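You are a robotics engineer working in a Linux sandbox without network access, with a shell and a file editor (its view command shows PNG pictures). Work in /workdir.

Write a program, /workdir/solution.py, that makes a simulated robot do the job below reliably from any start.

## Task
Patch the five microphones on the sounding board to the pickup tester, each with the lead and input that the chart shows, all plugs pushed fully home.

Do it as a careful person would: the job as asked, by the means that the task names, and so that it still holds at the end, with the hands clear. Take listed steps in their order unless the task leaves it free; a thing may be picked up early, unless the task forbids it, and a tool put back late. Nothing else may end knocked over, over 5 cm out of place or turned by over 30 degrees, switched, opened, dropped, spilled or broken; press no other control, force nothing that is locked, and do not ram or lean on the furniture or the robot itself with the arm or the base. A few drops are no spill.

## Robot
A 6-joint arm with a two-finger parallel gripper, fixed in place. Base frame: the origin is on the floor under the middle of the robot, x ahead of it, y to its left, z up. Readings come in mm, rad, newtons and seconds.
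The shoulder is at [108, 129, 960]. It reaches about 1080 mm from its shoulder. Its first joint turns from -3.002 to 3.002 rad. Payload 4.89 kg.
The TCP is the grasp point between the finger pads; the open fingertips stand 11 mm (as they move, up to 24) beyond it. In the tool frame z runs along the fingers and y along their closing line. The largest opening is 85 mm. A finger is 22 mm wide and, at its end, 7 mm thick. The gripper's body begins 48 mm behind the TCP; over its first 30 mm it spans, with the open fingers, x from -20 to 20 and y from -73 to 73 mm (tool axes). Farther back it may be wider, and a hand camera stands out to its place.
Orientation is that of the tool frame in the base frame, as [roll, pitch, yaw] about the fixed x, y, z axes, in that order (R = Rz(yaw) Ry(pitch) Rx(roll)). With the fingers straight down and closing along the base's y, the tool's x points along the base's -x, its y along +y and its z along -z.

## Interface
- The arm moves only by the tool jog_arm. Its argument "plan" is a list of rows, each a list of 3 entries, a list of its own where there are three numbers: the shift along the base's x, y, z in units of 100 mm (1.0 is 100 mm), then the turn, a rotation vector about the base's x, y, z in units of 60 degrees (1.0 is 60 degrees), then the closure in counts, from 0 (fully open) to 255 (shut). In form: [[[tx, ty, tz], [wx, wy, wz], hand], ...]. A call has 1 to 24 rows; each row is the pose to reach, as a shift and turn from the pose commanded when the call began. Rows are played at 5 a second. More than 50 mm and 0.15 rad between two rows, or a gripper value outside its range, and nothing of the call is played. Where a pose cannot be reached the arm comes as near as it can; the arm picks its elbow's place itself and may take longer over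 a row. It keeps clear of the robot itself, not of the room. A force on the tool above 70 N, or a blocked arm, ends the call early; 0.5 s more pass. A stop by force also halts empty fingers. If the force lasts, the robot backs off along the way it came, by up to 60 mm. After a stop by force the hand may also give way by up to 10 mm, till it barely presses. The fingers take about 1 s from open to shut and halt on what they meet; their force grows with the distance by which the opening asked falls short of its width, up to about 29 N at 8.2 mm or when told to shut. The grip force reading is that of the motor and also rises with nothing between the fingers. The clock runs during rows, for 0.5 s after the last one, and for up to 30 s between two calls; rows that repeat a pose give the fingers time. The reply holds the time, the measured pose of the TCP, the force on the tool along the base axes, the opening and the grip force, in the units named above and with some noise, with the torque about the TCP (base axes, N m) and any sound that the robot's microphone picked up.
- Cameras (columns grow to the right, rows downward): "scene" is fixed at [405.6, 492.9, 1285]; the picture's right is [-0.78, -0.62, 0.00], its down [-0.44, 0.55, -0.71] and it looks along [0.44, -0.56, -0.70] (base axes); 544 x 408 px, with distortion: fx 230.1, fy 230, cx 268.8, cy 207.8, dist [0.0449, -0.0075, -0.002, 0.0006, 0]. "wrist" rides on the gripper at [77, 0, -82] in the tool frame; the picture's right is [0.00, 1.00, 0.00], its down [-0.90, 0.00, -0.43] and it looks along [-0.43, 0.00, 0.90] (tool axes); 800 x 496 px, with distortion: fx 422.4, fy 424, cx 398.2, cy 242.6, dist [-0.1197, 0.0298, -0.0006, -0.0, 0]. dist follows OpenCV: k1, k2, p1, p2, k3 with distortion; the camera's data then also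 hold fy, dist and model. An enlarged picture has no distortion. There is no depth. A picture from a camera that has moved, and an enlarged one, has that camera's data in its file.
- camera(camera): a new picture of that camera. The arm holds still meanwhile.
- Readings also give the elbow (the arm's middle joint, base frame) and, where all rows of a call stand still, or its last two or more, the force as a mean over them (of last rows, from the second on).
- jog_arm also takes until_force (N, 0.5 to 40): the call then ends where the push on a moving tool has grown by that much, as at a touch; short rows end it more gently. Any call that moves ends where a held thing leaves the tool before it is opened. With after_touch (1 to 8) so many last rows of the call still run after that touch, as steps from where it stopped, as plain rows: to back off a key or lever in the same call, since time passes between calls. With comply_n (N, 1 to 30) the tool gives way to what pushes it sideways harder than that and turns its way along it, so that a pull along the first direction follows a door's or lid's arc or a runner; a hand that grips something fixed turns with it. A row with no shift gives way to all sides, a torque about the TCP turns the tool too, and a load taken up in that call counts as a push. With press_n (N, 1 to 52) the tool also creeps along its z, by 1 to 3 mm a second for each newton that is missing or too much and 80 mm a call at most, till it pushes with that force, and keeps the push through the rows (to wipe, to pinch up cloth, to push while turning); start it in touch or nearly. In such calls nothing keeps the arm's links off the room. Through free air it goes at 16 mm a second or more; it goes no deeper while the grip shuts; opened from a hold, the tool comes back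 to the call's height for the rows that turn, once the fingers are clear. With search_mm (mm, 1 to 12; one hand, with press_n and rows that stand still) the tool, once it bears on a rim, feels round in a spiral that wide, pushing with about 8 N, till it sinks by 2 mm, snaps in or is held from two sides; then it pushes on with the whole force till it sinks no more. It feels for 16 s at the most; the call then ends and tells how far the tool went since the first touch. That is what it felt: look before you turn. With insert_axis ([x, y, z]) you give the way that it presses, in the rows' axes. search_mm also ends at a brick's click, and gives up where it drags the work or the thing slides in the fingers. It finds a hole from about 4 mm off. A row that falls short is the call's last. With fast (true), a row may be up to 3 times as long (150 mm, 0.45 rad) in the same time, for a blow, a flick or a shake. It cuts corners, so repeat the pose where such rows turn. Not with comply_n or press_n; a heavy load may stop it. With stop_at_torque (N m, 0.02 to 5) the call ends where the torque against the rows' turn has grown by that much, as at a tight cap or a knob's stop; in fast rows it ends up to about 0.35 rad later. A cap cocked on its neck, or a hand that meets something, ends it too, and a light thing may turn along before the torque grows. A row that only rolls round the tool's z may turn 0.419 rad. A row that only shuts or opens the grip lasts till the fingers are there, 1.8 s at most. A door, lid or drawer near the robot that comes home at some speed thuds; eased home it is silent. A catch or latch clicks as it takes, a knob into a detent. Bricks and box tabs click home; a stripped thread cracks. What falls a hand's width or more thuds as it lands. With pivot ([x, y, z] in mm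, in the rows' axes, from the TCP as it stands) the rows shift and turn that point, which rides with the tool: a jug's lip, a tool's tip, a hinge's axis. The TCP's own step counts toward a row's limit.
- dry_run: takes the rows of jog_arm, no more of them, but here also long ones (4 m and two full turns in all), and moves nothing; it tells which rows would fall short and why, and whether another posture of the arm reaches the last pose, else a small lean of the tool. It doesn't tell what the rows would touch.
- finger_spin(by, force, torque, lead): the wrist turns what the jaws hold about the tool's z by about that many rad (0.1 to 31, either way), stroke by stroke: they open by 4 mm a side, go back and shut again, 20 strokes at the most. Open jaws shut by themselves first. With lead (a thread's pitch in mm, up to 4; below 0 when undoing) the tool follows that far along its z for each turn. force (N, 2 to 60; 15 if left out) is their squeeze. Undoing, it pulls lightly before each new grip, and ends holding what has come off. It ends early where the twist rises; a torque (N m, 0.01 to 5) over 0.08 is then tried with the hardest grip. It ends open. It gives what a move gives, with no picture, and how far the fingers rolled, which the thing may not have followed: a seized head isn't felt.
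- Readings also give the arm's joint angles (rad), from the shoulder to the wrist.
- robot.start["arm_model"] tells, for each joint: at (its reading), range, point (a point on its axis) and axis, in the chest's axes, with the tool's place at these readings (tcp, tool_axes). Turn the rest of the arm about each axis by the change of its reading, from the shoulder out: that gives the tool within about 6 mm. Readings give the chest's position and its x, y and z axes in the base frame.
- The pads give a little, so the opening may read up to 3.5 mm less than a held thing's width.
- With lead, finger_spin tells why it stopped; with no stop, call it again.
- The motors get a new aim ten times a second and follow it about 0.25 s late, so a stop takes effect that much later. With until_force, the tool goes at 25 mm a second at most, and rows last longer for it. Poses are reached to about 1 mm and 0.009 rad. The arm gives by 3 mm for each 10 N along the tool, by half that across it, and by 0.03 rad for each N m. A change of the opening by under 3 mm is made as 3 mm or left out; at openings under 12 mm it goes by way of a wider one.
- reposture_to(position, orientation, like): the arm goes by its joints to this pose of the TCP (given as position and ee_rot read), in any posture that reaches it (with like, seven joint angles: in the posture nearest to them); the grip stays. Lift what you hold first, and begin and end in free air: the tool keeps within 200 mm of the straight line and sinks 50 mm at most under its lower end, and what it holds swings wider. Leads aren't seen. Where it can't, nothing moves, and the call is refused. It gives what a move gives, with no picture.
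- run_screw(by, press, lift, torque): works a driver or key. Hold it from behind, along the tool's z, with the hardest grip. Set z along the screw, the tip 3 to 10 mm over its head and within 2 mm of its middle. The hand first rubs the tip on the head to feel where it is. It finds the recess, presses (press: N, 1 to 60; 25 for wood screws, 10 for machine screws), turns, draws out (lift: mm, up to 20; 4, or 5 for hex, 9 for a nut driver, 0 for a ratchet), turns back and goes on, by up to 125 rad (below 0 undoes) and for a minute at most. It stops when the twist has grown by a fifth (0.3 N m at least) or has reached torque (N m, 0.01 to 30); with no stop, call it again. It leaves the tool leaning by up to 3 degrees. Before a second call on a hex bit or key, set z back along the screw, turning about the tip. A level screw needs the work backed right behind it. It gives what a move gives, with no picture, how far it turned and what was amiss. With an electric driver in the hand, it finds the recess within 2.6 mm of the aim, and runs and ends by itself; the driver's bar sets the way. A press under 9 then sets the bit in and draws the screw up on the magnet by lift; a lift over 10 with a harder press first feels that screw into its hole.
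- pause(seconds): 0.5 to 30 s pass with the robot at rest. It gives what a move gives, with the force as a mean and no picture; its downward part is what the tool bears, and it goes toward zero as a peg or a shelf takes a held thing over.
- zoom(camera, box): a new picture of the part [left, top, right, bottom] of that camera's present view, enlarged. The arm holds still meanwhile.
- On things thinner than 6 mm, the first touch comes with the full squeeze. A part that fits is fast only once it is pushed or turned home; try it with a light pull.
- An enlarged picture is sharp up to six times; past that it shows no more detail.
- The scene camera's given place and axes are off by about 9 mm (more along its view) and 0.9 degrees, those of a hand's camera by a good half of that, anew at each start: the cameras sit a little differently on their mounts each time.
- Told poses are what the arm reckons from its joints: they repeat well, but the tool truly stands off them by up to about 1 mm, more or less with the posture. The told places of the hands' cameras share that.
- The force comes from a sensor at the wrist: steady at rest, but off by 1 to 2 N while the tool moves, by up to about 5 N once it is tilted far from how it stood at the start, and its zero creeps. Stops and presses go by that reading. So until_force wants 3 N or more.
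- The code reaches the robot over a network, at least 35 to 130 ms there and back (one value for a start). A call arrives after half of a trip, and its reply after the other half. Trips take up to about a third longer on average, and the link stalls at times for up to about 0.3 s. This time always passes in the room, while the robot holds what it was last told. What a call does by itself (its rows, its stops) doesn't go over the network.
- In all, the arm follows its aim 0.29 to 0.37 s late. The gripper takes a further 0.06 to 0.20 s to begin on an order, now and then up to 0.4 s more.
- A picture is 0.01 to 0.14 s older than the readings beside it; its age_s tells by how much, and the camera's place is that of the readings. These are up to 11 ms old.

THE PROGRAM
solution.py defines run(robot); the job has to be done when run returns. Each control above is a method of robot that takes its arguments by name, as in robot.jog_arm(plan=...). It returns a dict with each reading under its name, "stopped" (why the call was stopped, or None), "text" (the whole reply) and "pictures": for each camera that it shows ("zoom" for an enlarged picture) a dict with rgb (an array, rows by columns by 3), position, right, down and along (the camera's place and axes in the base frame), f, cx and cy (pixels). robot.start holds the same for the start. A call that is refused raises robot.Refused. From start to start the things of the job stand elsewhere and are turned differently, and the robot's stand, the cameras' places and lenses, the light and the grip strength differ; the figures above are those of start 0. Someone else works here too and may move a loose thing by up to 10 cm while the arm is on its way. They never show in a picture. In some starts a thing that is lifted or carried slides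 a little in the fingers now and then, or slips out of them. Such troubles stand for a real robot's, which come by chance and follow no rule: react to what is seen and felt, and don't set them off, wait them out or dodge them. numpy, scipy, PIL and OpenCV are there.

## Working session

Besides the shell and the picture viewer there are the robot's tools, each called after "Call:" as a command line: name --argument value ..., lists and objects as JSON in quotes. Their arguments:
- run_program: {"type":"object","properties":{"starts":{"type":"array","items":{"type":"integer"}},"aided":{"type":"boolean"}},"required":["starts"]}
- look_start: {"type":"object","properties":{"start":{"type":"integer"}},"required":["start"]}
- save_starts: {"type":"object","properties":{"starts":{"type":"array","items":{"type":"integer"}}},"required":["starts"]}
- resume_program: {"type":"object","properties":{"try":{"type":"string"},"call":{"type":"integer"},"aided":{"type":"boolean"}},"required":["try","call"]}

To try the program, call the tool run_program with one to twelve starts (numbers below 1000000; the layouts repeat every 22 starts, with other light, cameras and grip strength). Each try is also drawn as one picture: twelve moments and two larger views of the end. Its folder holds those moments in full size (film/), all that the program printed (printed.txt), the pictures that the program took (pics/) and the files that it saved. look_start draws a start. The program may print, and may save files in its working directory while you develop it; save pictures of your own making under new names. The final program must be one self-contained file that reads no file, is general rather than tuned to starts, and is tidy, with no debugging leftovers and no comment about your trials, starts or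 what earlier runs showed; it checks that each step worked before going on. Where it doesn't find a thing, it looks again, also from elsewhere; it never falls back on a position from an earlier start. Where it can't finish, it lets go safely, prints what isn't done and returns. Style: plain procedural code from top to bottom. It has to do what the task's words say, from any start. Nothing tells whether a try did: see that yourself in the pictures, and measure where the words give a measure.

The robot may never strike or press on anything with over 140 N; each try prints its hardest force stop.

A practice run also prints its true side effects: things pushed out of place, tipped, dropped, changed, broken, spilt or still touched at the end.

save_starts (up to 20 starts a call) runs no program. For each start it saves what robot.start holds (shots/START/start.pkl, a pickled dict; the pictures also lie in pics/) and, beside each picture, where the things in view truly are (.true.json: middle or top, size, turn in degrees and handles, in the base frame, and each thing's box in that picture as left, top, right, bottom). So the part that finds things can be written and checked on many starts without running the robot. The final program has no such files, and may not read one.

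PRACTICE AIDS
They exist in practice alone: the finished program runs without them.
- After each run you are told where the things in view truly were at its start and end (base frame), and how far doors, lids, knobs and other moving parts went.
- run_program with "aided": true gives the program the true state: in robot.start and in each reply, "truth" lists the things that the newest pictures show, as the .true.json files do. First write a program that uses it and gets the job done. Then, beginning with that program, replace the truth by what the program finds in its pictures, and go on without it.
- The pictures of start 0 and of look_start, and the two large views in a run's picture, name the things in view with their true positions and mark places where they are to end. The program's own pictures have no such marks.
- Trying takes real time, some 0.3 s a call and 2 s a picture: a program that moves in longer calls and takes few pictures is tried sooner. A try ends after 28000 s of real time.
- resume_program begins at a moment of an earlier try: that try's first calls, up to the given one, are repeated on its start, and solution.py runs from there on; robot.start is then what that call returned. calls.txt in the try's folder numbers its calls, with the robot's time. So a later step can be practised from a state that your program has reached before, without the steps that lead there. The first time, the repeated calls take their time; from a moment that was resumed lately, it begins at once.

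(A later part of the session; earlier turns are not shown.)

```bash
cd /workdir && cat src/g_plan.py src/h_look.py src/i_act.py
```

```text
# ---------------------------------------------------------- planning a grasp

def hand_outline(rig, opening):
    """Points on the outside of the gripper and its camera, in the tool frame."""
    rise = np.arange(0, 111, 3.0)
    wide, share, deep = (np.interp(rise, GRIPPER[:, 0], GRIPPER[:, i]) for i in (1, 2, 3))
    ring = [(x, y) for x in (-1, 0, 1) for y in (-1, -0.5, 0, 0.5, 1) if 1 in (abs(x), abs(y))]
    gripper = [np.column_stack([x * deep, y * (wide + share * opening / 2), FINGERTIP - rise]) for x, y in ring]
    camera = rig["mount"][0] + np.array(list(itertools.product((-25, 0, 25), (-25, 0, 25), (-25, 8))))
    return np.vstack([*gripper, camera])


def clearance(rig, points):
    """The least distance of the points from the devices and from the plugs that stick in them."""
    distances = []
    for name, pose in rig["poses"].items():
        inward = level(pose[3])
        local = ((points - pose[:3]) @ np.column_stack([np.cross(inward, UP), inward, UP]))[:, None]
        boxes = [[(-half, front, -100), (half, 75, top)] for half, front, top in DEVICES[name]["blocks"]]
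        for colour in rig["plugged"][name]:
            offset = (rig["chart"][colour][name] - 2) * DEVICES[name]["pitch"]
            boxes += [[(offset - r, -length, -100), (offset + r, 0, r)] for r, length in ((7, 32), (3, 68))]
        low, high = np.array(boxes).transpose(1, 0, 2)
        distances.append(np.linalg.norm(np.maximum(np.maximum(low - local, local - high), 0), axis=-1).min())
    return min(distances)


def hand_fits(rig, place, axes, opening, margin=2.0):
    return (clearance(rig, place + hand_outline(rig, opening) @ axes.T) >= margin
            and joints_for(rig, place, axes) is not None)


def socket_of(rig, colour, name):
    """The socket that the chart gives to that lead on that device, and the way in."""
    pose = rig["poses"][name]
    return sockets(name, pose)[rig["chart"][colour][name]], level(pose[3])


def holding_pose(hold, tip, azimuth, roll):
    """The tool's pose that lays the held plug level along the azimuth, with its tip there."""
    middle, along = hold
    axes = tool_axes(azimuth + np.arcsin(along[1]), np.arctan2(along[2], along[0]), roll)
    return tip - axes @ (middle + BARREL * along), axes


def insertion_roll(rig, hold, colour, name):
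    """The least roll about the held plug with which the hand can push it home, or None."""
    socket, inward = socket_of(rig, colour, name)
    for roll in np.array([0, 6, -6, 12, -12, 18, -18, 24, -24]) * DEG:
        place, axes = holding_pose(hold, socket + PLUG_DEPTH * inward, azimuth_of(inward), roll)
        if all(joints_for(rig, place + shift, axes) is not None for shift in (10 * inward, 50 * (UP - inward))):
            return roll if hand_fits(rig, place, axes, 20, 1.0) else None
    return None


def grasp_options(plug, clutter):
    """Ways to take a lying plug with the camera over its tip, best first. The fingertips stay above the clutter."""
    options = []
    clutter = clutter[np.linalg.norm(clutter - plug["middle"], axis=1) < 40]
    for twist, lean, roll in itertools.product((0, -8, 8, -16, 16), range(0, 41, 5), range(-20, 21, 5)):
        if twist and lean > 20:
            continue
        opening = 20 + 0.45 * abs(twist)
        axes = tool_axes(azimuth_of(plug["along"]) + twist * DEG, lean * DEG, roll * DEG)
        along = np.array([np.cos(lean * DEG), 0, np.sin(lean * DEG)])
        sole = 11 * abs(axes[2, 0]) + (opening / 2 + 7) * abs(axes[2, 1])
        for spot in (43, 46, 49, 52):
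            point = plug["middle"] + (BARREL - spot) * plug["along"]
            x, y, z = ((clutter - point) @ axes).T
            under = np.sort(z[(abs(x) < 12.5) & (abs(y) < opening / 2 + 8)])
            depth = min([(PLUG_RADIUS - sole) / -axes[2, 2], *under[2:3]]) - SOLE_GAP
            bite = np.minimum(depth + np.linspace(-11, 11, 12) * np.tan(lean * DEG), 4).clip(-2).mean()
            cost = 1.5 * max(3.5 - bite, 0) + abs(twist) / 12 + abs(lean - 10) / 25 + abs(roll) / 20 + abs(spot - 49 + lean / 10) / 10
            options.append(dict(place=point - (FINGERTIP - depth) * axes[:, 2], axes=axes, opening=opening, bite=bite, cost=cost,
                                info=(twist, lean, roll, spot),  # dev
                                hold=((FINGERTIP - depth) * UP + (spot - BARREL) * along, along)))
    return sorted((option for option in options if option["bite"] > LEAST_BITE), key=lambda option: option["cost"])


def approach_of(axes):
    """The way up from a grasp: square to the plug, midway between the fingers."""
    across = unit(np.cross(UP, axes[:, 1]))
    return unit(np.cross(axes[:, 1], across))


def plan_grasp(rig, plug, clutter, name):
    """The best grasp of the plug that the arm reaches and from which it can be put into that device, or None."""
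    for option in grasp_options(plug, clutter):
        place, axes = option["place"], option["axes"]
        if (all(hand_fits(rig, place + rise * approach_of(axes), axes, option["opening"]) for rise in (0, 60))
                and insertion_roll(rig, option["hold"], plug["colour"], name) is not None):
            return option
    return None


# ------------------------------------------------------------ finding the leads

def bench_offsets(rig, points):
    """How far points lie to the right of and behind the middle of the devices' fronts."""
    inward = level(facing(rig))
    return np.moveaxis((points - bench_point(rig, 0, 0)) @ np.column_stack([np.cross(inward, UP), inward]), -1, 0)


def seated_plug(rig, colour, name):
    socket, inward = socket_of(rig, colour, name)
    return dict(colour=colour, middle=socket + (PLUG_DEPTH - BARREL) * inward, along=inward)


def beside_devices(rig, points, margin):
    """Which points on the bench lie before or just beside the devices, at least the margin from both."""
    free = bench_offsets(rig, points)[1] < 20
    for name, pose in rig["poses"].items():
        half, front, _ = DEVICES[name]["blocks"][0]
        offsets, inward = points - pose[:3], level(pose[3])
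        free &= (abs(offsets @ np.cross(inward, UP)) > half + margin) | (offsets @ inward < front - margin)
    return free


def look_at_patch(rig, middle, along, half_length, half_width):
    """A picture of a patch of the bench, with the loose plugs and the cords that lie there."""
    points = grid(middle, along, np.cross(along, UP), half_length, half_width, 1.0)
    view = zoom_on(rig, points[::10, ::10])
    keep(rig, "patch", view=dict(view, rgb=None), patch=(middle, along, half_length, half_width))  # dev
    plugs = [plug for plug in find_plugs(view, points, beside_devices(rig, points, 0)) if plug["score"] > 0.3]
    seated = [seated_plug(rig, colour, name) for name, colours in rig["plugged"].items() for colour in colours]
    for other in seated:
        seen = on_plane(view, project(view, spine(other)[7:]), middle, UP)
        plugs = [plug for plug in plugs if cdist([plug["middle"]], seen).min() > 8]
    plugs = distinct(plugs)
    points = points - (PLUG_RADIUS - CORD_RADIUS) * UP
    return view, plugs, find_cords(view, points, beside_devices(rig, points, 4), plugs + seated)


def look_over_bench(rig, swing):
    """All loose plugs and cords, seen from high over the bench."""
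    rise_to(rig, bench_point(rig, 0, 0, 150)[2])
    swing_round(rig, tool_axes(facing(rig) + swing))
    if not any(aim_at(rig, bench_point(rig, 0, -125), tool_axes(facing(rig) + swing, 33 * DEG, roll * DEG), 470, 12 * DEG)
               for roll in (0, 6, 12, 18, 24)):
        raise Trouble("no view of the bench is in reach")
    halves = [look_at_patch(rig, bench_point(rig, right, -125, PLUG_RADIUS), level(facing(rig) - 90 * DEG), 230, 165)
              for right in (-200, 200)]
    return (distinct([plug for _, plugs, _ in halves for plug in plugs]),
            {colour: np.vstack([cords[colour] for _, _, cords in halves]) for colour in COLOURS})


def look_closely(rig, plug):
    """The plug as it lies now, seen from straight above, and the clutter around it."""
    for lean, twist in itertools.product((17, 27, 37, 47), (0, 15, -15, 30, -30, 60, -60)):
        if aim_at(rig, plug["middle"], tool_axes(azimuth_of(plug["along"]) + twist * DEG, lean * DEG), 250, 9 * DEG):
            view, plugs, cords = look_at_patch(rig, plug["middle"], plug["along"], 75, 65)
            for found in plugs:
                if found["colour"] == plug["colour"] and np.linalg.norm(found["middle"] - plug["middle"]) < 30:
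                    found["middle"] -= np.median(find_marks(view, found["middle"], found["along"], 4)[0]) * found["along"]
                    return found, clutter_around(found, plugs, cords)
            raise Trouble("the plug is no longer there")
    raise Trouble("the plug is out of reach")


def look_at_sockets(rig, name):
    """For each lead whose plug sticks in its socket of this device, how far it is from home."""
    pose = rig["poses"][name]
    inward, middle = level(pose[3]), pose[:3] - 30 * level(pose[3])
    rise_to(rig, bench_point(rig, 0, 0, 150)[2])
    if not any(aim_at(rig, middle, tool_axes(pose[3] + twist * DEG, 17 * DEG, roll * DEG), 240, 9 * DEG)
               for twist, roll in itertools.product((0, -20), (0, 8, 16))):
        raise Trouble("no view of the sockets is in reach")
    view = zoom_on(rig, grid(middle, np.cross(inward, UP), inward, 110, 50, 10))
    keep(rig, "sockets", view=dict(view, rgb=None), name=name)  # dev
    gaps = {}
    for index, colour in enumerate(COLOURS):
        middle = seated_plug(rig, colour, name)["middle"]
        shifts, strengths = find_marks(view, middle - 10 * inward, inward, 14)
        gap = 10 + shifts[2:].mean()
        barrel = sample(view, plug_surface(view, middle - gap * inward, inward, np.arange(38, 59, 2), [-4, -2, 2, 4]))
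        log("socket", colour, name, gap, shifts, 10 * strengths, np.median(hue_fit(barrel)[..., index]))  # dev
        if strengths[2:].min() > 0.15 and np.ptp(shifts[2:]) < 1 and np.median(hue_fit(barrel)[..., index]) > 0.4:
            gaps[colour] = gap
    return gaps


# ------------------------------------------------------------ handling a plug

def in_hand(rig, hold):
    """The held plug's pose in the base frame, from its pose in the tool frame."""
    place, axes = pose_of(rig["now"])
    return dict(middle=place + axes @ hold[0], along=axes @ hold[1])


def holds_plug(rig):
    return rig["closure"] == 255 and 11 < rig["now"]["width"] < 15.5


def grip_plug(rig):
    set_opening(rig, 0)
    if not holds_plug(rig):
        raise Trouble("the fingers did not get the plug")


def measure_hold(rig, hold):
    """The plug's pose in the tool frame as the hand camera shows it, starting from the expected pose."""
    plug = in_hand(rig, hold)
    view = zoom_on(rig, grid(plug["middle"] + 8 * plug["along"], plug["along"], pose_of(rig["now"])[1][:, 1], 56, 28, 28), 495)
    keep(rig, "held", hold=hold, view=dict(view, rgb=None))  # dev
    view = corrected(dict(view, told=rig["mount"]), rig["correction"])
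    shifts, strengths = find_marks(view, *hold, 12)
    middle, along, misfit = fit_marks(view, *hold, shifts)
    log("held", shifts, 10 * strengths, "tip", middle + BARREL * along - hold[0] - BARREL * hold[1], "misfit", 10 * misfit)  # dev
    if misfit > 0.5 or strengths[[0, 2, 3]].min() < 0.12:
        raise Trouble("the plug does not lie straight in the fingers")
    return middle, along


def lower_to(rig, place, axes):
    """Come down on a pose by the bench, slowly at the end; gives how far above it the fingers were held up."""
    up = approach_of(axes)
    move(rig, place + 50 * up, axes, rest=0)
    move(rig, place + 16 * up, axes, rest=2, until_force=8)
    for force in (4, 6):
        feel(rig, place - pose_of(rig["now"])[0], force, 1.0)
        short = (pose_of(rig["now"])[0] - place) @ up
        log("down", short, rig["now"]["ft_force"])  # dev
        if short < 1.5:
            break
    return short


def take(rig, plug, grasp):
    """Close the fingers on a lying plug; gives its pose in the tool frame."""
    set_opening(rig, grasp["opening"])
    move(rig, grasp["place"] + 110 * approach_of(grasp["axes"]), grasp["axes"], rest=0)
    if lower_to(rig, grasp["place"], grasp["axes"]) > 6:
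        raise Trouble("something lies in the way of the fingers")
    grip_plug(rig)
    place, axes = pose_of(rig["now"])
    return ((plug["middle"] - place) @ axes) * [1, 0, 1], grasp["hold"][1]


def aim_plug(rig, hold, colour, name, before, right=0.0, above=0.0, rest=0):
    """Bring the held plug in line with its socket, the tip that far before, right of and above it."""
    socket, inward = socket_of(rig, colour, name)
    roll = insertion_roll(rig, hold, colour, name)
    if roll is None:
        raise Trouble("the plug cannot be pushed home as it lies in the fingers")
    tip = socket - before * inward + right * np.cross(inward, UP) + above * UP
    move(rig, *holding_pose(hold, tip, azimuth_of(inward), roll), rest=rest, until_force=15)


def back_off(rig, point, distance, rise=0):
    """Move away from the devices until a point that rides with the hand is that far before them."""
    too_near = bench_offsets(rig, point)[1] + distance
    if too_near > 0:
        move(rig, pose_of(rig["now"])[0] - too_near * level(facing(rig)) + rise * UP, rest=0, until_force=25)


def carry(rig, hold, colour, name):
    """Lift the held plug, keeping its tip clear of the devices, and bring it before its socket."""
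    back_off(rig, spine(in_hand(rig, hold))[0], 12, 3)
    place, axes = pose_of(rig["now"])
    move(rig, place + 55 * approach_of(axes), rest=0, until_force=15)
    back_off(rig, pose_of(rig["now"])[0], 80)
    aim_plug(rig, hold, colour, name, 30, above=20)
    aim_plug(rig, hold, colour, name, 12, rest=3)


def depth_in(rig, hold, colour, name):
    socket, inward = socket_of(rig, colour, name)
    plug = in_hand(rig, hold)
    return (plug["middle"] + BARREL * plug["along"] - socket) @ inward


def advance(rig, way, distance):
    """Go on that far from the commanded pose, whatever is met; gives the force that then pushes back."""
    count = int(abs(distance) / 1.5) + 1
    shares = np.append(np.arange(1, count + 1) / count, np.ones(3))
    return -way @ jog(rig, [(way * distance * share, np.zeros(3)) for share in shares])["ft_force"]


def enter(rig, hold, colour, name):
    """Put the tip of the held plug into its socket; gives its pose in the tool frame."""
    inward = socket_of(rig, colour, name)[1]
    for right, above in AIMS:
        if not holds_plug(rig):
            raise Trouble("the plug has slipped out of the fingers")
        hold = measure_hold(rig, hold)
        aim_plug(rig, hold, colour, name, 4, right, above, rest=2)
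        force = advance(rig, inward, 10)
        log("enter", right, above, depth_in(rig, hold, colour, name), force)  # dev
        if depth_in(rig, hold, colour, name) > 2 and force < 12:
            return hold
        advance(rig, inward, -18)
    raise Trouble("the plug does not go into its socket")


def press_home(rig, hold, colour, name):
    """Push the entered plug on until it bears firmly on its stop, then ease off."""
    inward = socket_of(rig, colour, name)[1]
    depth, force = depth_in(rig, hold, colour, name), 0
    for _ in range(10):
        force = advance(rig, inward, np.clip(PLUG_DEPTH - depth, 3, 12 if force < 20 else 4))
        depth = depth_in(rig, hold, colour, name)
        log("  push", depth, force, "snap" * ("snap" in rig["now"]["text"]))  # dev
        if force > (24 if depth > PLUG_DEPTH - 1.5 else 38) or depth > PLUG_DEPTH + 3:
            break
    advance(rig, inward, -max(force, 0) / 2.6)
    if depth < PLUG_DEPTH - 3 or not holds_plug(rig):
        raise Trouble("the plug does not go home")


def let_go(rig):
    """Open the fingers a little and draw them off upwards."""
    set_opening(rig, max(23, rig["now"]["width"] + 4))
    place, axes = pose_of(rig["now"])
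    move(rig, place + 50 * approach_of(axes), rest=0)


def put_back(rig, grasp):
    """Lay the held plug down where it was taken."""
    place, _ = pose_of(rig["now"])
    if place[2] > grasp["place"][2] + 15:
        back_off(rig, place, 85)
        rise_to(rig, grasp["place"][2] + 55)
        move(rig, grasp["place"] + 55 * approach_of(grasp["axes"]), grasp["axes"], rest=0, until_force=15)
        lower_to(rig, grasp["place"], grasp["axes"])


def plug_in(rig, plug, name):
    """Take a loose plug and push it home in its socket of that device; False if it cannot be taken where it lies."""
    plug, clutter = look_closely(rig, plug)
    grasp = plan_grasp(rig, plug, clutter, name)
    if grasp is None:
        return False
    log("grasp", grasp["info"], grasp["bite"])  # dev
    try:
        hold = take(rig, plug, grasp)
        carry(rig, hold, plug["colour"], name)
        hold = enter(rig, hold, plug["colour"], name)
        press_home(rig, hold, plug["colour"], name)
        rig["plugged"][name].append(plug["colour"])
    except Trouble:
        if holds_plug(rig):
            put_back(rig, grasp)
        raise
    finally:
        let_go(rig)
    return True


def press_again(rig, colour, name, gap):
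    """Take hold of a plug that stands out of its socket by the gap, and push it home."""
    socket, inward = socket_of(rig, colour, name)
    hold = (np.array([3, 0, FINGERTIP - 4]), np.array([np.cos(10 * DEG), 0, np.sin(10 * DEG)]))
    roll = insertion_roll(rig, hold, colour, name) or 0.0
    place, axes = holding_pose(hold, socket + (PLUG_DEPTH - gap) * inward, azimuth_of(inward), roll)
    set_opening(rig, 23)
    move(rig, place + 100 * approach_of(axes), axes, rest=0)
    try:
        lower_to(rig, place, axes)
        grip_plug(rig)
        press_home(rig, hold, colour, name)
    finally:
        let_go(rig)
```

```bash
cd /workdir && cat src/j_tug.py src/f_plugs.py
```

```text
# ------------------------------------------------- drawing a plug into the open

def trace_cord(points):
    """The centre line of the longest run through the points of a cord, in steps of 1 mm."""
    if len(points) < 100:
        return np.zeros((0, 3))
    knots = points[np.unique(points[:, :2] // 3, axis=0, return_index=True)[1]]
    near = cdist(knots, points) < 4.5
    knots = near @ points / near.sum(axis=1, keepdims=True)
    steps = cdist(knots, knots)
    lengths, before = dijkstra(np.where(steps < 30, steps + 0.02 * steps ** 2, 0), return_predecessors=True)
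    first, last = np.unravel_index(np.argmax(np.nan_to_num(lengths, posinf=0)), lengths.shape)
    path = [last]
    while path[-1] != first:
        path.append(before[first, path[-1]])
    run = np.append(0, np.cumsum(steps[path[:-1], path[1:]]))
    path = np.column_stack([np.interp(np.arange(run[-1] + 1), run, values) for values in knots[path].T])
    return ndimage.uniform_filter1d(path, 9, axis=0, mode="nearest")


def covered_leads(colours, plugs, cords):
    """Those of these leads across which another of them lies: the upper one shows on the lower one's centre line."""
    lines, shown = {}, {}
    for colour in colours:
        spines = [np.linspace(*spine(plug)[[0, -1]], 70) for plug in plugs if plug["colour"] == colour]
        lines[colour], shown[colour] = (np.vstack([part, *spines])[:, :2] for part in (trace_cord(cords[colour]), cords[colour]))
    hides = {(upper, lower): np.sum(cdist(shown[upper], lines[lower]).min(axis=1, initial=9) < 1.5)
             for upper, lower in itertools.permutations(colours, 2)}
    log("hides", {k: int(v) for k, v in hides.items() if v})  # dev
    return {lower for upper, lower in hides if hides[upper, lower] > hides[lower, upper] + 1}


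def dragged(plug, pinch, goal):
    """Where a plug comes to lie when its cord is drawn from the pinch to the goal."""
    tail, along = plug["middle"] + (BARREL - PLUG_LENGTH) * plug["along"], plug["along"]
    slack = np.linalg.norm(tail - pinch)
    for point in np.linspace(pinch, goal, 16):
        way = (point - tail) * [1, 1, 0]
        excess = np.linalg.norm(way) - np.sqrt(max(slack ** 2 - (point[2] - tail[2]) ** 2, 1))
        if excess > 0:
            tail, along = tail + excess * unit(way), unit(40 * along - excess * unit(way))
    return dict(middle=tail + (PLUG_LENGTH - BARREL) * along, along=along)


def room_for(rig, plug, clutter):
    """How much room the fingers have at a plug's barrel, up to what is plenty."""
    top = spine(plug)[7:15] + PLUG_RADIUS * UP
    right, inward = bench_offsets(rig, top)
    return min(-inward.max() - 35, inward.min() + WORK_DEPTH - 45, WORK_WIDTH - 25 - abs(right).max(),
               cdist(top, clutter).min(initial=99) - 5, 15)


def in_work_area(rig, point):
    right, inward = bench_offsets(rig, point)
    return abs(right) < WORK_WIDTH and inward > -WORK_DEPTH


def pinch_options(rig, path, cord, clutter):
    """Poses for pinching a cord where it lies free, from the path's start on."""
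    for index in range(12, min(len(path) - 12, 270), 6):
        point, along = path[index], unit(path[index + 12] - path[index - 12])
        if (not in_work_area(rig, point) or np.sum(np.linalg.norm(cord - point, axis=1) < 10) < 25
                or any(np.linalg.norm(point - tried) < 12 for tried in rig["pinched"])):
            continue
        offsets = (np.vstack([clutter, cord]) - point) @ np.column_stack([along, np.cross(along, UP)])
        offsets[len(clutter):][abs(offsets[len(clutter):, 1]) < 5] = 99
        if np.sum(np.all(abs(offsets) < [13, 19], axis=1)) > 2:
            continue
        for lean, twist, way in itertools.product((0, 15, 30), (0, 12, -12, 24, -24), (along, -along)):
            axes = tool_axes(azimuth_of(way) + twist * DEG, lean * DEG)
            sole = point + (SOLE_GAP - CORD_RADIUS) * UP
            place = sole - axes @ [-11 * bool(lean), 0, FINGERTIP]
            if all(hand_fits(rig, place + rise * UP, axes, 20) for rise in (0, 60)):
                yield point, place, axes, index
                break


def loose_run(rig, plug, name, path, fixed):
    """The cord's path from the end that is to go to the device, the cord not seen there, and the plug, seen or not."""
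    ends = path[[0, -1]]
    if plug:
        nearness = -cdist(ends, [plug["middle"]])
    else:
        nearness = cdist(ends, fixed) if fixed else -cdist(ends, [rig["poses"][name][:3]])
    path = path[::-1] if nearness.argmax() else path
    if plug:
        return path, np.linalg.norm(spine(plug)[-1] - path[0]), plug
    along, unseen = unit(path[0] - path[20]), np.clip(CORD_LENGTH - len(path) + 20, 0, 220)
    return path, unseen, dict(middle=path[0] + (unseen + PLUG_LENGTH - BARREL) * along, along=along)


def plan_tug(rig, plug, colour, name, plugs, cords):
    """Where to pinch a lead and how far to draw it so that its plug for that device comes to lie free."""
    path = trace_cord(cords[colour])
    if len(path) < 40:
        raise Trouble("the %s lead is not in view" % colour)
    fixed = [spine(seated_plug(rig, colour, other))[-1] for other in DEVICES if colour in rig["plugged"][other]]
    path, unseen, plug = loose_run(rig, plug, name, path, fixed)
    clutter = clutter_around(plug, plugs, {other: cords[other] for other in COLOURS if other != colour})
    tugs = []
    for point, place, axes, run in itertools.islice(pinch_options(rig, path, cords[colour], clutter), 0, 12, 2):
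        tether = max([CORD_LENGTH - unseen - run, *(np.linalg.norm(point - end) for end in fixed)])
        outermost = min(bench_offsets(rig, point)[1], -170)
        for azimuth, length, lift in itertools.product(range(0, 360, 15), (40, 65, 90, 120, 160, 200), (20, 70, 130)):
            goal = point + length * level(azimuth * DEG) + lift * UP
            spare = min((tether - np.linalg.norm(goal - end) for end in fixed), default=0)
            if (spare >= 0 and lift <= max(20, 0.75 * (unseen + run)) and in_work_area(rig, goal)
                    and outermost < bench_offsets(rig, goal)[1] < -60):
                worth = room_for(rig, dragged(plug, point, goal), clutter) - (length + lift + run + spare / 2) / 35
                tugs.append((worth, point, place, axes, goal - point))
    for worth, point, place, axes, shift in sorted(tugs, key=lambda entry: -entry[0]):
        if all(hand_fits(rig, place + share * shift, axes, 23) for share in (0.3, 0.6, 1)):
            log("tug", bench_offsets(rig, point), bench_offsets(rig, point + shift), shift[2], worth)  # dev
            rig["pinched"].append(point)
            return place, axes, shift
    raise Trouble("the %s lead cannot be taken anywhere" % colour)


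def tug(rig, place, axes, shift):
    """Pinch a cord, draw it along, and lay it down."""
    set_opening(rig, 20)
    move(rig, place + 110 * UP, axes, rest=0)
    try:
        if lower_to(rig, place, axes) > 3 or set_opening(rig, 0) < 1:
            raise Trouble("the fingers did not get the cord")
        move(rig, place + 20 * UP, rest=0, until_force=8)
        move(rig, place + shift, until_force=6)
        log("drawn", rig["now"]["width"], rig["now"]["ft_force"])  # dev
        feel(rig, (8 - shift[2]) * UP, 4, 2.0)
    finally:
        let_go(rig)


# ------------------------------------------------------------------ the plugs

def plug_surface(view, middle, along, lengths, offsets):
    """Points on the side of plugs that faces the camera, by distance from the tip and offset from the axis."""
    side = unit(np.cross(along, view["place"] - middle))
    lengths, offsets = (v[..., None] for v in np.meshgrid(lengths, offsets, indexing="ij"))
    lift = np.sqrt(np.maximum(np.interp(lengths, *PLUG_SHAPE.T) ** 2 - offsets ** 2, 0))
    middle, along, side, top = (v[..., None, None, :] for v in (middle, along, side, np.cross(side, along)))
    return middle + (BARREL - lengths) * along + offsets * side + lift * top


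def plug_likeness(view, middles, alongs):
    """How much each pose looks like a plug of each colour: shaft, even barrel, black sleeve and cord."""
    def patch(lengths, offsets):
        points = plug_surface(view, middles, alongs, lengths, offsets)
        return sample(view, points.reshape(len(middles), -1, 3)).reshape(points.shape)

    def shade(colours):
        return np.log(colours + 15)

    def unlike(a, b):
        return np.linalg.norm(shade(a) - shade(b), axis=-1)

    def evidence(value, enough):
        return np.maximum(value, 0) / (np.maximum(value, 0) + enough)

    band = patch([37, 42, 47, 52, 58], [-10, -8, -6, -4, 0, 4, 6, 8, 10])
    barrel = np.median(band[:, :, 3:6], axis=(1, 2))
    sleeve = patch([65, 68, 71], [-7, -1.5, 1.5, 7]).mean(axis=1).max(axis=2)
    shaft = patch([10, 15, 20, 25], [-6, -2, 0, 2, 6]).mean(axis=1)
    cord = patch([76, 78, 80], [-1.5, 0, 1.5]).mean(axis=1)
    collar = patch([31.5, 32.5], [-4, 0, 4]).mean(axis=(1, 2))

    rims = [np.median(unlike(band[:, :, a], band[:, :, b]) + 0.5 * unlike(band[:, :, a], band[:, :, c]), axis=1)
            for a, b, c in ((2, 1, 0), (6, 7, 8))]
    black = shade(sleeve[:, 1:3].mean(axis=1))
    dark = np.minimum(shade(barrel.max(axis=1)), shade(sleeve[:, [0, 3]].mean(axis=1))) - black
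    uneven = unlike(band[:, :, 3:6], np.median(band[:, :, 3:6], axis=1, keepdims=True)).mean(axis=(1, 2))
    metal = np.minimum(unlike(shaft[:, 1:4], shaft[:, :1]).mean(axis=1), unlike(shaft[:, 1:4], shaft[:, 4:]).mean(axis=1))
    shape = (evidence(np.minimum(*rims) - 0.05, 0.25) * evidence(dark, 0.4) * np.exp(-2.5 * uneven)
             * evidence(shade(cord.max(axis=(1, 2))) - black, 0.3) * np.sqrt(evidence(unlike(collar, barrel), 0.15)))

    fit = hue_fit(band[:, :, 3:6]).mean(axis=(1, 2)) * (0.7 + 0.3 * hue_fit(cord).max(axis=1))
    fit[:, :-1] *= (1 - 0.6 * hue_fit(shaft[:, 1:4]).min(axis=1)[:, :-1]) * (0.8 + 0.2 * evidence(metal, 0.15))[:, None]
    around = np.maximum(np.median(band[:, :, [0, 8]], axis=1).max(axis=1), shaft[:, 1:4].mean(axis=1)).min(axis=1)
    fit[:, -1] *= np.clip(4 * barrel.min(axis=1) / (around + 1) - 2.4, 0, 1) * np.sqrt(evidence(metal - 0.04, 0.1))
    return np.sqrt(shape)[:, None] * fit


def lying_likeness(view, poses, height):
    """The same for level plugs at that height, given as rows of x, y and azimuth."""
    alongs = np.column_stack([np.cos(poses[:, 2]), np.sin(poses[:, 2]), np.zeros(len(poses))])
    return plug_likeness(view, np.column_stack([poses[:, :2], np.full(len(poses), height)]), alongs)


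def find_plugs(view, points, wanted):
    """The plugs that lie within the wanted part of a level 1 mm grid."""
    height = points[0, 0, 2]
    value = ndimage.gaussian_filter(sample(view, points).max(axis=2), 1.5) + 15
    dark = np.log(ndimage.grey_closing(value, 13) / value)
    sleeves = points[(dark == ndimage.maximum_filter(dark, 5)) & (dark > 0.25) & wanted & in_picture(view, points, 3)]
    azimuths, reach = np.array(list(itertools.product(np.arange(0, 360, 7.5) * DEG, (18.5, 22)))).T
    found = []
    for sleeve in sleeves:
        poses = np.column_stack([sleeve[0] + reach * np.cos(azimuths), sleeve[1] + reach * np.sin(azimuths), azimuths])
        scores = lying_likeness(view, poses, height)
        best, colour = np.unravel_index(scores.argmax(), scores.shape)
        if scores.max() > 0.15:
            pose, score = polish(lambda x: lying_likeness(view, x, height)[:, colour], poses[best], [1.5, 1.5, 0.06], 3)
            found.append(dict(colour=COLOURS[colour], middle=np.append(pose[:2], height), along=level(pose[2]), score=score))
    return found


def spine(plug):
    """Points along a plug from its tip to its sleeve."""
    return plug["middle"] + np.outer(BARREL - np.arange(3, 73, 4), plug["along"])


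def distinct(plugs):
    """The plugs that do not overlap a more convincing one, best first."""
    kept = []
    for plug in sorted(plugs, key=lambda plug: -plug["score"]):
        if all(cdist(spine(plug), spine(other)).min() > 6 for other in kept):
            kept.append(plug)
    return kept


def find_marks(view, middle, along, reach):
    """How far each mark of a plug lies behind its expected place, and how strongly it shows."""
    shifts = np.arange(-reach - 2, reach + 2, 0.04)
    side = unit(np.cross(along, view["place"] - middle))
    responses = []
    for length, radius, kind, _ in PLUG_MARKS:
        across = np.linspace(-0.55, 0.55, 11)[:, None] * min(radius, 4)
        arc = across * side + np.sqrt(radius ** 2 - across ** 2) * np.cross(side, along)
        shades = np.log(sample(view, middle + (BARREL - length - shifts)[:, None, None] * along + arc) + 15).mean(axis=1)
        slope = ndimage.gaussian_filter1d(shades, 10, axis=0, order=1) * 25
        bend = ndimage.gaussian_filter1d(shades.max(axis=1), 15, order=2, truncate=6) * 375
        responses.append(dict(line=bend, step=np.linalg.norm(slope, axis=1), darker=-slope.min(axis=1),
                              brighter=slope.max(axis=1))[kind])
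    responses, marks = np.array(responses), np.arange(len(PLUG_MARKS))
    wide = np.sqrt(np.maximum(ndimage.maximum_filter1d(responses, 35), 0))
    lengths, trust = np.array([(mark[0], mark[3]) for mark in PLUG_MARKS]).T
    first, last = (v.reshape(-1, 1) for v in np.meshgrid(*[np.arange(50, len(shifts) - 50, 6)] * 2))
    places = (first + (last - first) * (lengths - lengths[0]) / np.ptp(lengths)).astype(int)
    likeliest = places[np.argmax(wide[marks, places] @ trust - 0.003 * abs(first - last)[:, 0])]
    best = [at - 22 + row[at - 22:at + 23].argmax() for row, at in zip(responses, likeliest)]
    return shifts[best], responses[marks, best]


def fit_marks(view, middle, along, shifts):
    """The pose, slid, raised and tilted, that explains the shifts of the marks, and its misfit."""
    lengths, radii, trust = np.array([(mark[0], mark[1], mark[3]) for mark in PLUG_MARKS]).T
    side = unit(np.cross(along, view["place"] - middle))
    top = np.cross(side, along)
    sights = unit(middle + np.outer(BARREL - lengths - shifts, along) + np.outer(radii, top) - view["place"])

    def moved(x):
        return middle + x[0] * along + x[1] * top, unit(along + x[2] * top)

    def errors(x):
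        centre, axis = moved(x)
        marks = centre + np.outer(BARREL - lengths, axis) + np.outer(radii, np.cross(side, axis)) - view["place"]
        return np.append(np.cross(marks, sights) @ side * trust / 0.1, x / [10, 1.5, 0.04])

    fit = least_squares(errors, np.zeros(3))
    return *moved(fit.x), 0.1 * abs(fit.fun[:-3]).max()


def outline(plug):
    """Points on the upper side of a lying plug."""
    lengths, angles = np.arange(1, PLUG_LENGTH, 2.0), np.linspace(0, np.pi, 7)
    around = np.outer(np.cos(angles), np.cross(plug["along"], UP)) + np.outer(np.sin(angles), UP)
    centres = plug["middle"] + np.outer(BARREL - lengths, plug["along"])
    return (centres + np.interp(lengths, *PLUG_SHAPE.T)[:, None] * around[:, None]).reshape(-1, 3)


def find_cords(view, points, wanted, plugs):
    """For each colour, the wanted points of a level 1 mm grid on which a cord of it lies, apart from the plugs."""
    colours = cv2.GaussianBlur(sample(view, points), (0, 0), 0.7)
    shades = np.log(colours + 15)
    change = shades - np.log(cv2.medianBlur(colours.astype(np.uint8), 35) + 15.0)
    maps = (hue_fit(colours) > 0.5) & (wanted & in_picture(view, points))[..., None]
    maps[..., :-1] &= np.linalg.norm(change, axis=2, keepdims=True) > 0.25
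    maps[..., -1] &= (change[..., 2] > 0.05) & (shades[..., 2] - ndimage.grey_opening(shades[..., 2], 8) > 0.06)
    cords = {}
    for colour, found in zip(COLOURS, np.moveaxis(maps, -1, 0)):
        labels, _ = ndimage.label(ndimage.binary_opening(found, np.ones((2, 2))))
        cord = points[(labels > 0) & (np.bincount(labels.ravel())[labels] > 25)]
        for plug in plugs:
            if colour in (plug["colour"], "white"):
                seen = on_plane(view, project(view, spine(plug)), points[0, 0], UP)
                cord = cord[cdist(cord, seen).min(axis=1) > PLUG_RADIUS + 3]
        cords[colour] = cord
    return cords


def clutter_around(plug, plugs, cords):
    """Points on top of all that lies about, except this plug."""
    clutter = np.vstack(list(cords.values())) + CORD_RADIUS * UP
    clutter[cdist(clutter, spine(plug)[7:15]).min(axis=1) < 5] += 2 * PLUG_RADIUS * UP
    return np.vstack([clutter, *(outline(other) for other in plugs if other is not plug)])
```

```bash
cd /workdir && cat runs/016_start7/log.txt | head -120; cat ov.py; cat hv.py; ls runs/016_start7
```

```text
hides {('yellow', 'white'): 14}
seen w(-240,-215) b(-236,-110) w(196,-241) y(-146,-247) r(210,-150) y(298,-213) g(237,-33) r(-242,-141) g(-211,-14) b(215,-101)
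== green tester 0 47.6
grasp (0, 0, -20, 49) 0.7
down -0.2 [-0.2, -1.7, -2.6]
held [2.7, 2.5, 2.1, 1.8] [4.9, 4.7, 8.3, 7.1] tip [-2.5, 0.0, -0.5] misfit 0.2
enter 0 0 5.6 1.6
  push 16.6 4.2 
  push 26.2 9.2 
  push 29.9 9.7 snap
  push 29.9 15.8 
  push 29.9 22.0 
  push 31.5 25.6 
hides {('yellow', 'white'): 14, ('green', 'blue'): 73}
seen y(298,-214) y(-147,-247) w(196,-242) b(-235,-110) w(-240,-215) r(210,-150) r(-243,-141) g(-157,-32) b(215,-101)
== green board 0 109.7
grasp (0, 5, 15, 52) 1.1
down -0.6 [-0.4, -1.1, -2.1]
held [0.2, -0.0, -0.4, -0.4] [3.6, 8.5, 6.0, 6.4] tip [-0.3, -0.0, 0.5] misfit 0.2
enter 0 0 5.5 1.4
  push 16.2 5.9 
  push 26.3 11.0 
  push 30.1 10.8 snap
  push 30.2 17.5 
  push 30.3 24.8 
hides {('yellow', 'white'): 14}
seen y(-146,-247) w(197,-241) y(299,-214) w(-240,-215) b(-236,-110) r(-242,-141) r(209,-150) b(215,-101)
== blue tester 0 165.4
grasp (0, 10, 0, 49) 3.7
down -0.2 [-0.3, 0.0, -0.2]
held [2.7, 2.4, 2.2, 2.0] [5.1, 7.0, 8.8, 8.5] tip [-2.7, -0.0, -0.5] misfit 0.5
enter 0 0 6.2 1.2
  push 16.4 5.7 
  push 27.0 9.4 
  push 29.3 11.4 snap
  push 29.3 17.6 
  push 29.3 22.8 
  push 29.4 30.8 
hides {('yellow', 'white'): 14}
seen y(298,-214) w(196,-242) y(-148,-248) w(-240,-215) b(-207,-102) r(208,-151) r(-242,-142)
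== blue board 0 222.5
grasp (0, 10, 0, 49) 3.7
down -0.2 [-0.1, -0.4, -1.4]
held [-0.0, -0.2, -0.5, -0.8] [4.7, 8.6, 8.8, 8.0] tip [0.2, 0.0, -0.5] misfit 0.3
enter 0 0 5.5 1.0
  push 16.6 6.4 
  push 26.2 11.0 
  push 29.6 12.1 snap
  push 29.6 20.2 
  push 29.7 27.9 
hides {('yellow', 'white'): 14}
seen w(196,-242) y(299,-214) y(-146,-247) w(-240,-215) r(208,-150) r(-242,-141)
== red board 0 278.9
grasp (0, 10, 0, 49) 3.7
down 0.3 [0.3, -0.2, -0.8]
held [-0.2, -0.4, -0.8, -1.1] [3.7, 12.7, 8.3, 7.7] tip [0.5, 0.0, -0.5] misfit 0.2
enter 0 0 6.5 2.0
  push 16.1 7.4 
  push 27.1 9.6 
  push 29.3 11.3 snap
  push 29.3 21.9 
  push 29.4 30.8 
hides {}
seen r(139,-206)
== red tester 0 333.9
grasp (0, 10, 0, 49) 3.7
down -0.0 [0.0, 0.5, 0.1]
held [2.4, 2.2, 2.0, 1.6] [4.3, 8.4, 8.3, 9.0] tip [-2.2, 0.0, -1.0] misfit 0.4
enter 0 0 5.1 1.6
  push 15.5 6.2 
  push 26.7 9.6 
  push 29.3 9.9 snap
  push 29.5 17.5 
  push 29.5 24.4 
hides {}
seen
== yellow board 0 395.0
socket red board 0.0 [-11.3, -9.8, -9.8, -10.1] [-0.0, 10.5, 9.4, 7.4] 1.0
socket yellow board -2.6 [-13.9, -13.0, -12.8, -12.4] [4.7, 5.3, 0.1, 0.1] 0.0
socket green board 0.0 [-12.6, -10.0, -9.9, -10.0] [4.6, 7.7, 7.8, 6.2] 1.0
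socket blue board 0.1 [-13.9, -10.8, -9.7, -10.0] [3.1, 0.7, 9.3, 7.5] 1.0
socket white board -4.1 [-13.6, -13.0, -14.0, -14.2] [4.6, 4.5, 0.1, 0.2] 0.0
socket red tester -0.2 [-10.2, -10.1, -10.0, -10.4] [-0.2, 9.6, 9.5, 7.4] 1.0
socket yellow tester 13.0 [4.5, 2.9, 2.9, 3.0] [4.3, 0.4, -0.1, 0.3] 0.0
socket green tester -0.2 [-10.9, -10.0, -10.1, -10.3] [0.1, 7.6, 7.8, 6.0] 1.0
socket blue tester -0.2 [-9.0, -10.1, -10.1, -10.4] [0.5, 7.3, 9.7, 7.4] 1.0
socket white tester 20.5 [10.1, 11.1, 10.5, 10.5] [1.2, 0.4, 0.1, 0.2] 0.1
hides {}
seen
== yellow tester 0 409.5
socket red board 0.1 [-11.3, -9.8, -9.7, -10.0] [-0.0, 10.2, 9.1, 7.0] 1.0
socket yellow board -3.9 [-13.9, -12.9, -14.5, -13.4] [4.5, 4.5, 0.1, 0.1] 0.0
socket green board 0.1 [-12.6, -10.0, -9.8, -10.0] [4.7, 7.3, 7.8, 6.4] 1.0
socket blue board 0.2 [-13.9, -10.8, -9.7, -10.0] [3.0, 0.7, 9.3, 7.9] 1.0
socket white board -3.1 [-13.6, -13.0, -13.2, -13.1] [4.6, 3.9, 0.1, 0.2] 0.0
socket red tester -0.0 [-10.1, -9.9, -9.9, -10.2] [-0.2, 9.7, 9.7, 7.3] 1.0
socket yellow tester 13.7 [4.8, 3.4, 3.4, 4.1] [4.2, 0.3, -0.1, 0.2] 0.0
socket green tester -0.0 [-9.4, -9.8, -9.9, -10.1] [0.0, 7.7, 7.9, 5.7] 1.0
socket blue tester -0.0 [-8.8, -9.9, -9.9, -10.2] [0.4, 7.4, 9.8, 7.0] 1.0
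socket white tester 20.8 [10.3, 11.8, 10.1, 11.4] [1.2, 0.3, 0.1, 0.2] 0.1
hides {}
seen
== yellow board 3 424.0
TROUBLE the yellow lead is not in view
hides {}
seen
== yellow board 0 432.0
socket red board -0.1 [-11.1, -9.9, -9.9, -10.3] [0.0, 10.3, 9.2, 7.2] 1.0
socket yellow board -3.8 [-14.0, -13.1, -14.6, -12.9] [4.8, 5.7, 0.2, 0.0] 0.0
socket green board -0.1 [-12.7, -10.1, -9.9, -10.2] [4.8, 7.7, 8.1, 6.6] 1.0
socket blue board 0.0 [-14.1, -11.0, -9.8, -10.1] [3.2, 0.7, 9.2, 7.8] 1.0
socket white board -4.9 [-13.7, -13.2, -14.9, -14.9] [4.4, 4.3, 0.0, 0.1] 0.0
socket red tester -0.2 [-6.9, -10.0, -10.0, -10.3] [0.4, 9.5, 9.6, 7.4] 1.0
socket yellow tester 13.8 [4.5, 3.7, 3.4, 4.2] [4.1, 0.3, -0.0, 0.3] 0.0
socket green tester -0.2 [-10.2, -10.0, -10.1, -10.3] [0.0, 7.6, 8.0, 5.9] 1.0
socket blue tester -0.2 [-9.3, -10.1, -10.0, -10.4] [0.5, 7.2, 9.6, 7.1] 1.0
socket white tester 19.9 [10.1, 10.0, 9.6, 10.3] [1.3, 0.3, 0.1, 0.2] 0.1
hides {}
seen
== yellow board 3 446.7
# ov.py run [first last] : rectified overviews of a run
from dev import *
import sys
run='runs/'+sys.argv[1]; K=[k for k in keeps(run) if k['tag']=='patch' and k['patch'][2]==230]
a,b=(int(x) for x in sys.argv[2:4]) if len(sys.argv)>3 else (0,12)
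ims=[]
for i in range(a,min(b,len(K)//2)):
    k,l=K[2*i],K[2*i+1]; w=level(facing(k)); r=np.cross(w,UP)
    pts=grid(bench_point(k,0,-130,3),r,-w,350,165,1.5)
    A,B=sample(k['view'],pts),sample(l['view'],pts); A[:,233:]=B[:,233:]
    A=np.ascontiguousarray(A); cv2.putText(A,'%d t%d'%(i,k['now']['time']),(3,210),0,0.5,(255,0,255),2); ims.append(A)
save('ov.png',tile(ims,3))
# hv.py run:index ... : in-hand pictures
from dev import *
import sys
ims=[]; C={}
for a in sys.argv[1:]:
    run,t=a.split(':'); 
    if run not in C: C[run]=[k for k in keeps('runs/'+run) if k['tag']=='held']
    k=min(C[run],key=lambda k:abs(k['now']['time']-float(t)))
    im=k['view']['rgb']; h,w=im.shape[:2]; im=np.ascontiguousarray(cv2.resize(im[:,w//2-h//3:w//2+h//3],(300,450)))
    cv2.putText(im,'%s t%d'%(run[4:],k['now']['time']),(3,20),0,0.5,(255,0,255),1); ims.append(im)
    v=corrected(dict(k['view'],told=k['mount']),k['correction']); sh,st=find_marks(v,*k['hold'],12); print(a,sh,st)
save('hv.png',tile(ims,5))
calls.txt
film
film.png
keep.pkl
log.txt
pics
printed.txt
solution.py
```

```bash
cd /workdir && python3 ov.py 016_start7 0 6; ls runs/016_start7/film; grep -n "" runs/016_start7/calls.txt | awk 'NR>0' | sed -n '150,215p' | cut -c1-200
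```

```text
00_0s.png
01_38s.png
02_62s.png
03_104s.png
04_133s.png
05_191s.png
06_240s.png
07_339s.png
08_421s.png
09_579s.png
10_677s.png
11_758s.png
150:150 308.6 s jog_arm
151:151 311.4 s jog_arm
152:152 314.6 s jog_arm
153:153 317.8 s jog_arm
154:154 319.7 s jog_arm
155:155 321.7 s jog_arm
156:156 323.6 s jog_arm
157:157 326.6 s jog_arm
158:158 328.6 s jog_arm
159:159 329.8 s jog_arm
160:160 330.7 s jog_arm
161:161 333.9 s jog_arm
162:162 334.0 s zoom
163:163 334.3 s zoom
164:164 338.7 s jog_arm
165:165 338.8 s zoom
166:166 340.3 s jog_arm
167:167 341.4 s jog_arm
168:168 342.6 s jog_arm
169:169 345.2 s jog_arm
170:170 349.1 s jog_arm
171:171 350.9 s jog_arm
172:172 353.9 s jog_arm
173:173 357.2 s jog_arm
174:174 360.6 s jog_arm
175:175 363.0 s jog_arm
176:176 363.1 s zoom
177:177 364.7 s jog_arm
178:178 367.5 s jog_arm
179:179 370.6 s jog_arm
180:180 373.8 s jog_arm
181:181 375.8 s jog_arm
182:182 377.8 s jog_arm
183:183 379.7 s jog_arm
184:184 382.5 s jog_arm
185:185 384.5 s jog_arm
186:186 385.6 s jog_arm
187:187 386.6 s jog_arm
188:188 389.6 s jog_arm
189:189 389.7 s zoom
190:190 389.9 s zoom
191:191 392.1 s jog_arm
192:192 392.2 s zoom
193:193 392.5 s zoom
194:194 395.0 s jog_arm
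195:195 395.1 s zoom
196:196 395.4 s zoom
197:197 398.4 s jog_arm
198:198 398.5 s zoom
199:199 401.1 s jog_arm
200:200 401.2 s zoom
201:201 404.0 s jog_arm
202:202 404.1 s zoom
203:203 404.4 s zoom
204:204 406.6 s jog_arm
205:205 406.7 s zoom
206:206 406.9 s zoom
207:207 409.5 s jog_arm
208:208 409.6 s zoom
209:209 409.9 s zoom
210:210 412.9 s jog_arm
211:211 413.0 s zoom
212:212 415.6 s jog_arm
213:213 415.7 s zoom
214:214 418.5 s jog_arm
215:215 418.6 s zoom
```

View /workdir/v/ov.png

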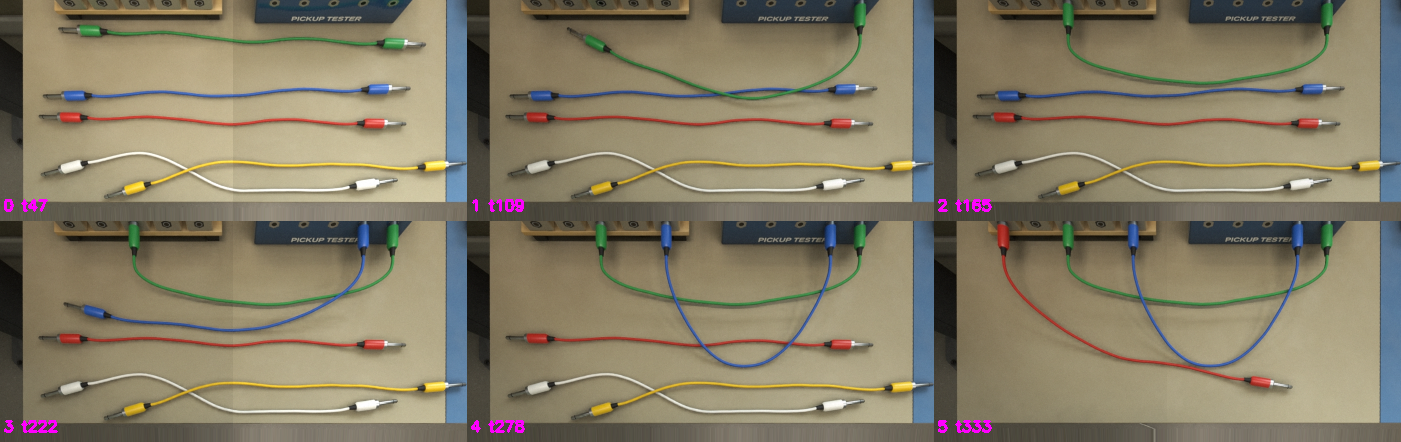

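```bash
cd /workdir && python3 ov.py 016_start17 0 18; grep -v "^socket\|^  push\|^hides" runs/016_start17/log.txt | cut -c1-150 | sed -n '1,110p'
```

```text
seen w(-153,-232) b(-225,-109) y(-251,-226) r(-226,-143) r(223,-142) g(-219,-36) b(225,-110) w(295,-232) g(229,-27) y(197,-205)
== green tester 0 50.7
seen w(-156,-230) y(-253,-226) b(-225,-109) r(-226,-144) r(224,-142) w(298,-232) g(-220,-36) g(229,-27) b(225,-110) y(196,-202)
== green board 0 63.2
grasp (0, 0, 15, 49) 2.1
down -0.1 [0.4, 1.0, 0.8]
held [1.2, 1.2, 0.8, 0.8] [4.2, 5.3, 9.9, 6.2] tip [-1.4, 0.0, 0.5] misfit 0.4
enter 0 0 6.4 1.2
seen y(-251,-225) b(-226,-109) w(-155,-230) r(-226,-143) b(225,-110) w(298,-232) g(247,-9) r(223,-140) y(197,-202)
== green tester 0 120.6
seen w(-154,-230) y(-251,-226) b(-226,-109) r(-226,-143) w(299,-231) r(224,-142) b(225,-108) g(241,-5) y(196,-202)
== green tester 3 129.3
tug [154.4, -36.6] [154.5, -156.6] 20.0 9.1
down 0.1 [0.1, 1.7, 0.9]
drawn 2.8 [-0.4, 1.6, 0.5]
seen w(-156,-232) b(-225,-105) y(-254,-226) r(-226,-144) g(213,-87) w(295,-232) r(224,-142) b(225,-114) y(196,-205)
== green tester 0 161.1
grasp (0, 10, 0, 43) 3.7
down 0.7 [-0.3, 0.8, 0.6]
held [0.8, 0.8, 1.4, 2.0] [5.8, 11.3, 9.0, 6.8] tip [-1.6, 0.1, 1.5] misfit 0.3
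down 0.7 [0.0, 0.8, 0.4]
TROUBLE the plug cannot be pushed home as it lies in the fingers
seen w(-153,-231) y(-253,-226) b(228,-122) b(-222,-107) g(213,-89) w(298,-232) r(-225,-135) y(196,-205)
== green tester 1 206.2
grasp (0, 10, 0, 49) 3.7
down 0.7 [0.0, 0.2, 0.7]
held [0.2, 0.2, 0.6, 1.1] [5.7, 6.0, 9.5, 7.2] tip [-0.9, 0.1, 1.5] misfit 0.4
enter 0 0 6.0 0.2
seen w(-153,-231) y(-253,-226) b(230,-122) b(-220,-100) r(-224,-131) w(298,-231) y(196,-202)
== blue tester 0 258.2
seen w(-155,-230) b(230,-121) y(-253,-226) b(-221,-99) r(-226,-130) w(295,-231) y(196,-205)
== blue board 0 269.5
grasp (0, 0, -5, 49) 3.4
down 0.2 [-0.2, -0.5, 0.1]
held [0.9, 0.8, 0.6, 0.6] [4.0, 7.6, 10.8, 9.1] tip [-1.0, 0.0, 0.3] misfit 0.3
enter 0 0 5.4 0.4
seen w(-154,-231) y(-254,-226) r(-223,-130) w(298,-232) b(311,-122) r(225,-158) y(196,-205)
== blue tester 0 324.4
grasp (-8, 15, 0, 52) 3.0
down -0.1 [0.2, 0.3, 1.0]
held [1.0, 0.8, 0.4, 0.4] [5.8, 7.9, 10.7, 10.1] tip [-1.1, 0.0, 0.4] misfit 0.2
enter 0 0 6.2 -0.4
seen w(-153,-230) y(-253,-226) r(-224,-129) w(299,-232) r(226,-158) y(197,-205)
== red board 0 380.5
grasp (0, 10, 0, 49) 3.7
down 0.1 [-0.6, -1.2, 1.0]
held [1.0, 0.9, 0.7, 0.7] [5.5, 11.3, 10.0, 10.4] tip [-1.3, 0.0, 0.5] misfit 0.3
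enter 0 0 5.3 0.1
seen w(-154,-230) y(-251,-226) w(295,-232) r(161,-130) y(196,-205)
== red tester 0 433.1
grasp (0, 5, -5, 43) 1.7
down 0.2 [-0.4, 1.7, 2.0]
TROUBLE the fingers did not get the plug
seen w(-153,-232) y(-254,-226) w(298,-232) r(157,-86) y(196,-205)
== red tester 1 458.9
TROUBLE the plug is no longer there
seen y(-252,-226) w(-155,-231) w(299,-232) r(157,-86) y(197,-202)
== red tester 2 469.3
TROUBLE the plug is no longer there
seen w(-155,-230) y(-253,-226) w(298,-232) r(157,-85) y(197,-205)
== red tester 3 479.6
tug [17.3, -108.2] [-86.6, -168.2] 70.0 5.2
down 3.7 [-0.5, -0.1, 1.2]
down 3.6 [0.0, -0.2, 1.5]
TROUBLE the fingers did not get the cord
seen y(-251,-226) w(-155,-231) w(298,-232) r(157,-86) y(197,-205)
== red tester 0 504.9
TROUBLE the plug is no longer there
seen w(-154,-230) y(-251,-226) w(295,-231) r(156,-86) y(196,-206)
== red tester 1 515.3
TROUBLE the plug is no longer there
seen w(-156,-231) y(-253,-226) w(298,-232) r(157,-86) y(197,-202)
== red tester 2 525.9
TROUBLE the plug is no longer there
seen y(-253,-226) w(-153,-230) w(295,-232) r(156,-87) y(197,-205)
== red tester 3 536.3
tug [-47.8, -123.3] [-125.7, -168.3] 130.0 3.3
down 0.1 [0.3, -0.6, 0.3]
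drawn 3.2 [0.3, -0.3, -1.2]
seen w(-156,-231) r(79,-120) y(-251,-226) w(296,-232) y(197,-205)
== yellow tester 0 575.4
grasp (0, 10, 0, 49) 3.7
down 0.3 [-0.1, 0.5, 0.7]
held [1.5, 1.4, 1.4, 1.5] [5.3, 12.5, 12.0, 11.8] tip [-1.9, 0.0, 0.8] misfit 0.3
enter 0 0 5.4 0.4
seen w(-153,-230) w(298,-232)
== yellow board 0 638.9
seen w(-155,-231) w(298,-232) r(77,-119)
== yellow board 3 653.5
TROUBLE the yellow lead cannot be taken anywhere
seen w(-155,-231) w(299,-232)
== yellow board 0 662.2
seen w(-155,-231) w(299,-232)
== yellow board 3 677.2
TROUBLE the yellow lead cannot be taken anywhere
seen w(-155,-231) w(299,-232)
== yellow board 0 686.1
seen w(-155,-231) w(297,-232) r(77,-119)
== yellow board 3 700.9
TROUBLE the yellow lead cannot be taken anywhere
seen w(-156,-230) w(295,-232)
== yellow board 0 709.4
seen w(-156,-230) w(298,-232)
== yellow board 3 724.1
TROUBLE the yellow lead cannot be taken anywhere
seen w(-156,-230) w(298,-232)
== red tester 0 732.9
seen w(-156,-231) w(295,-232) r(77,-120)
== red tester 3 744.9
TROUBLE the red lead cannot be taken anywhere
```

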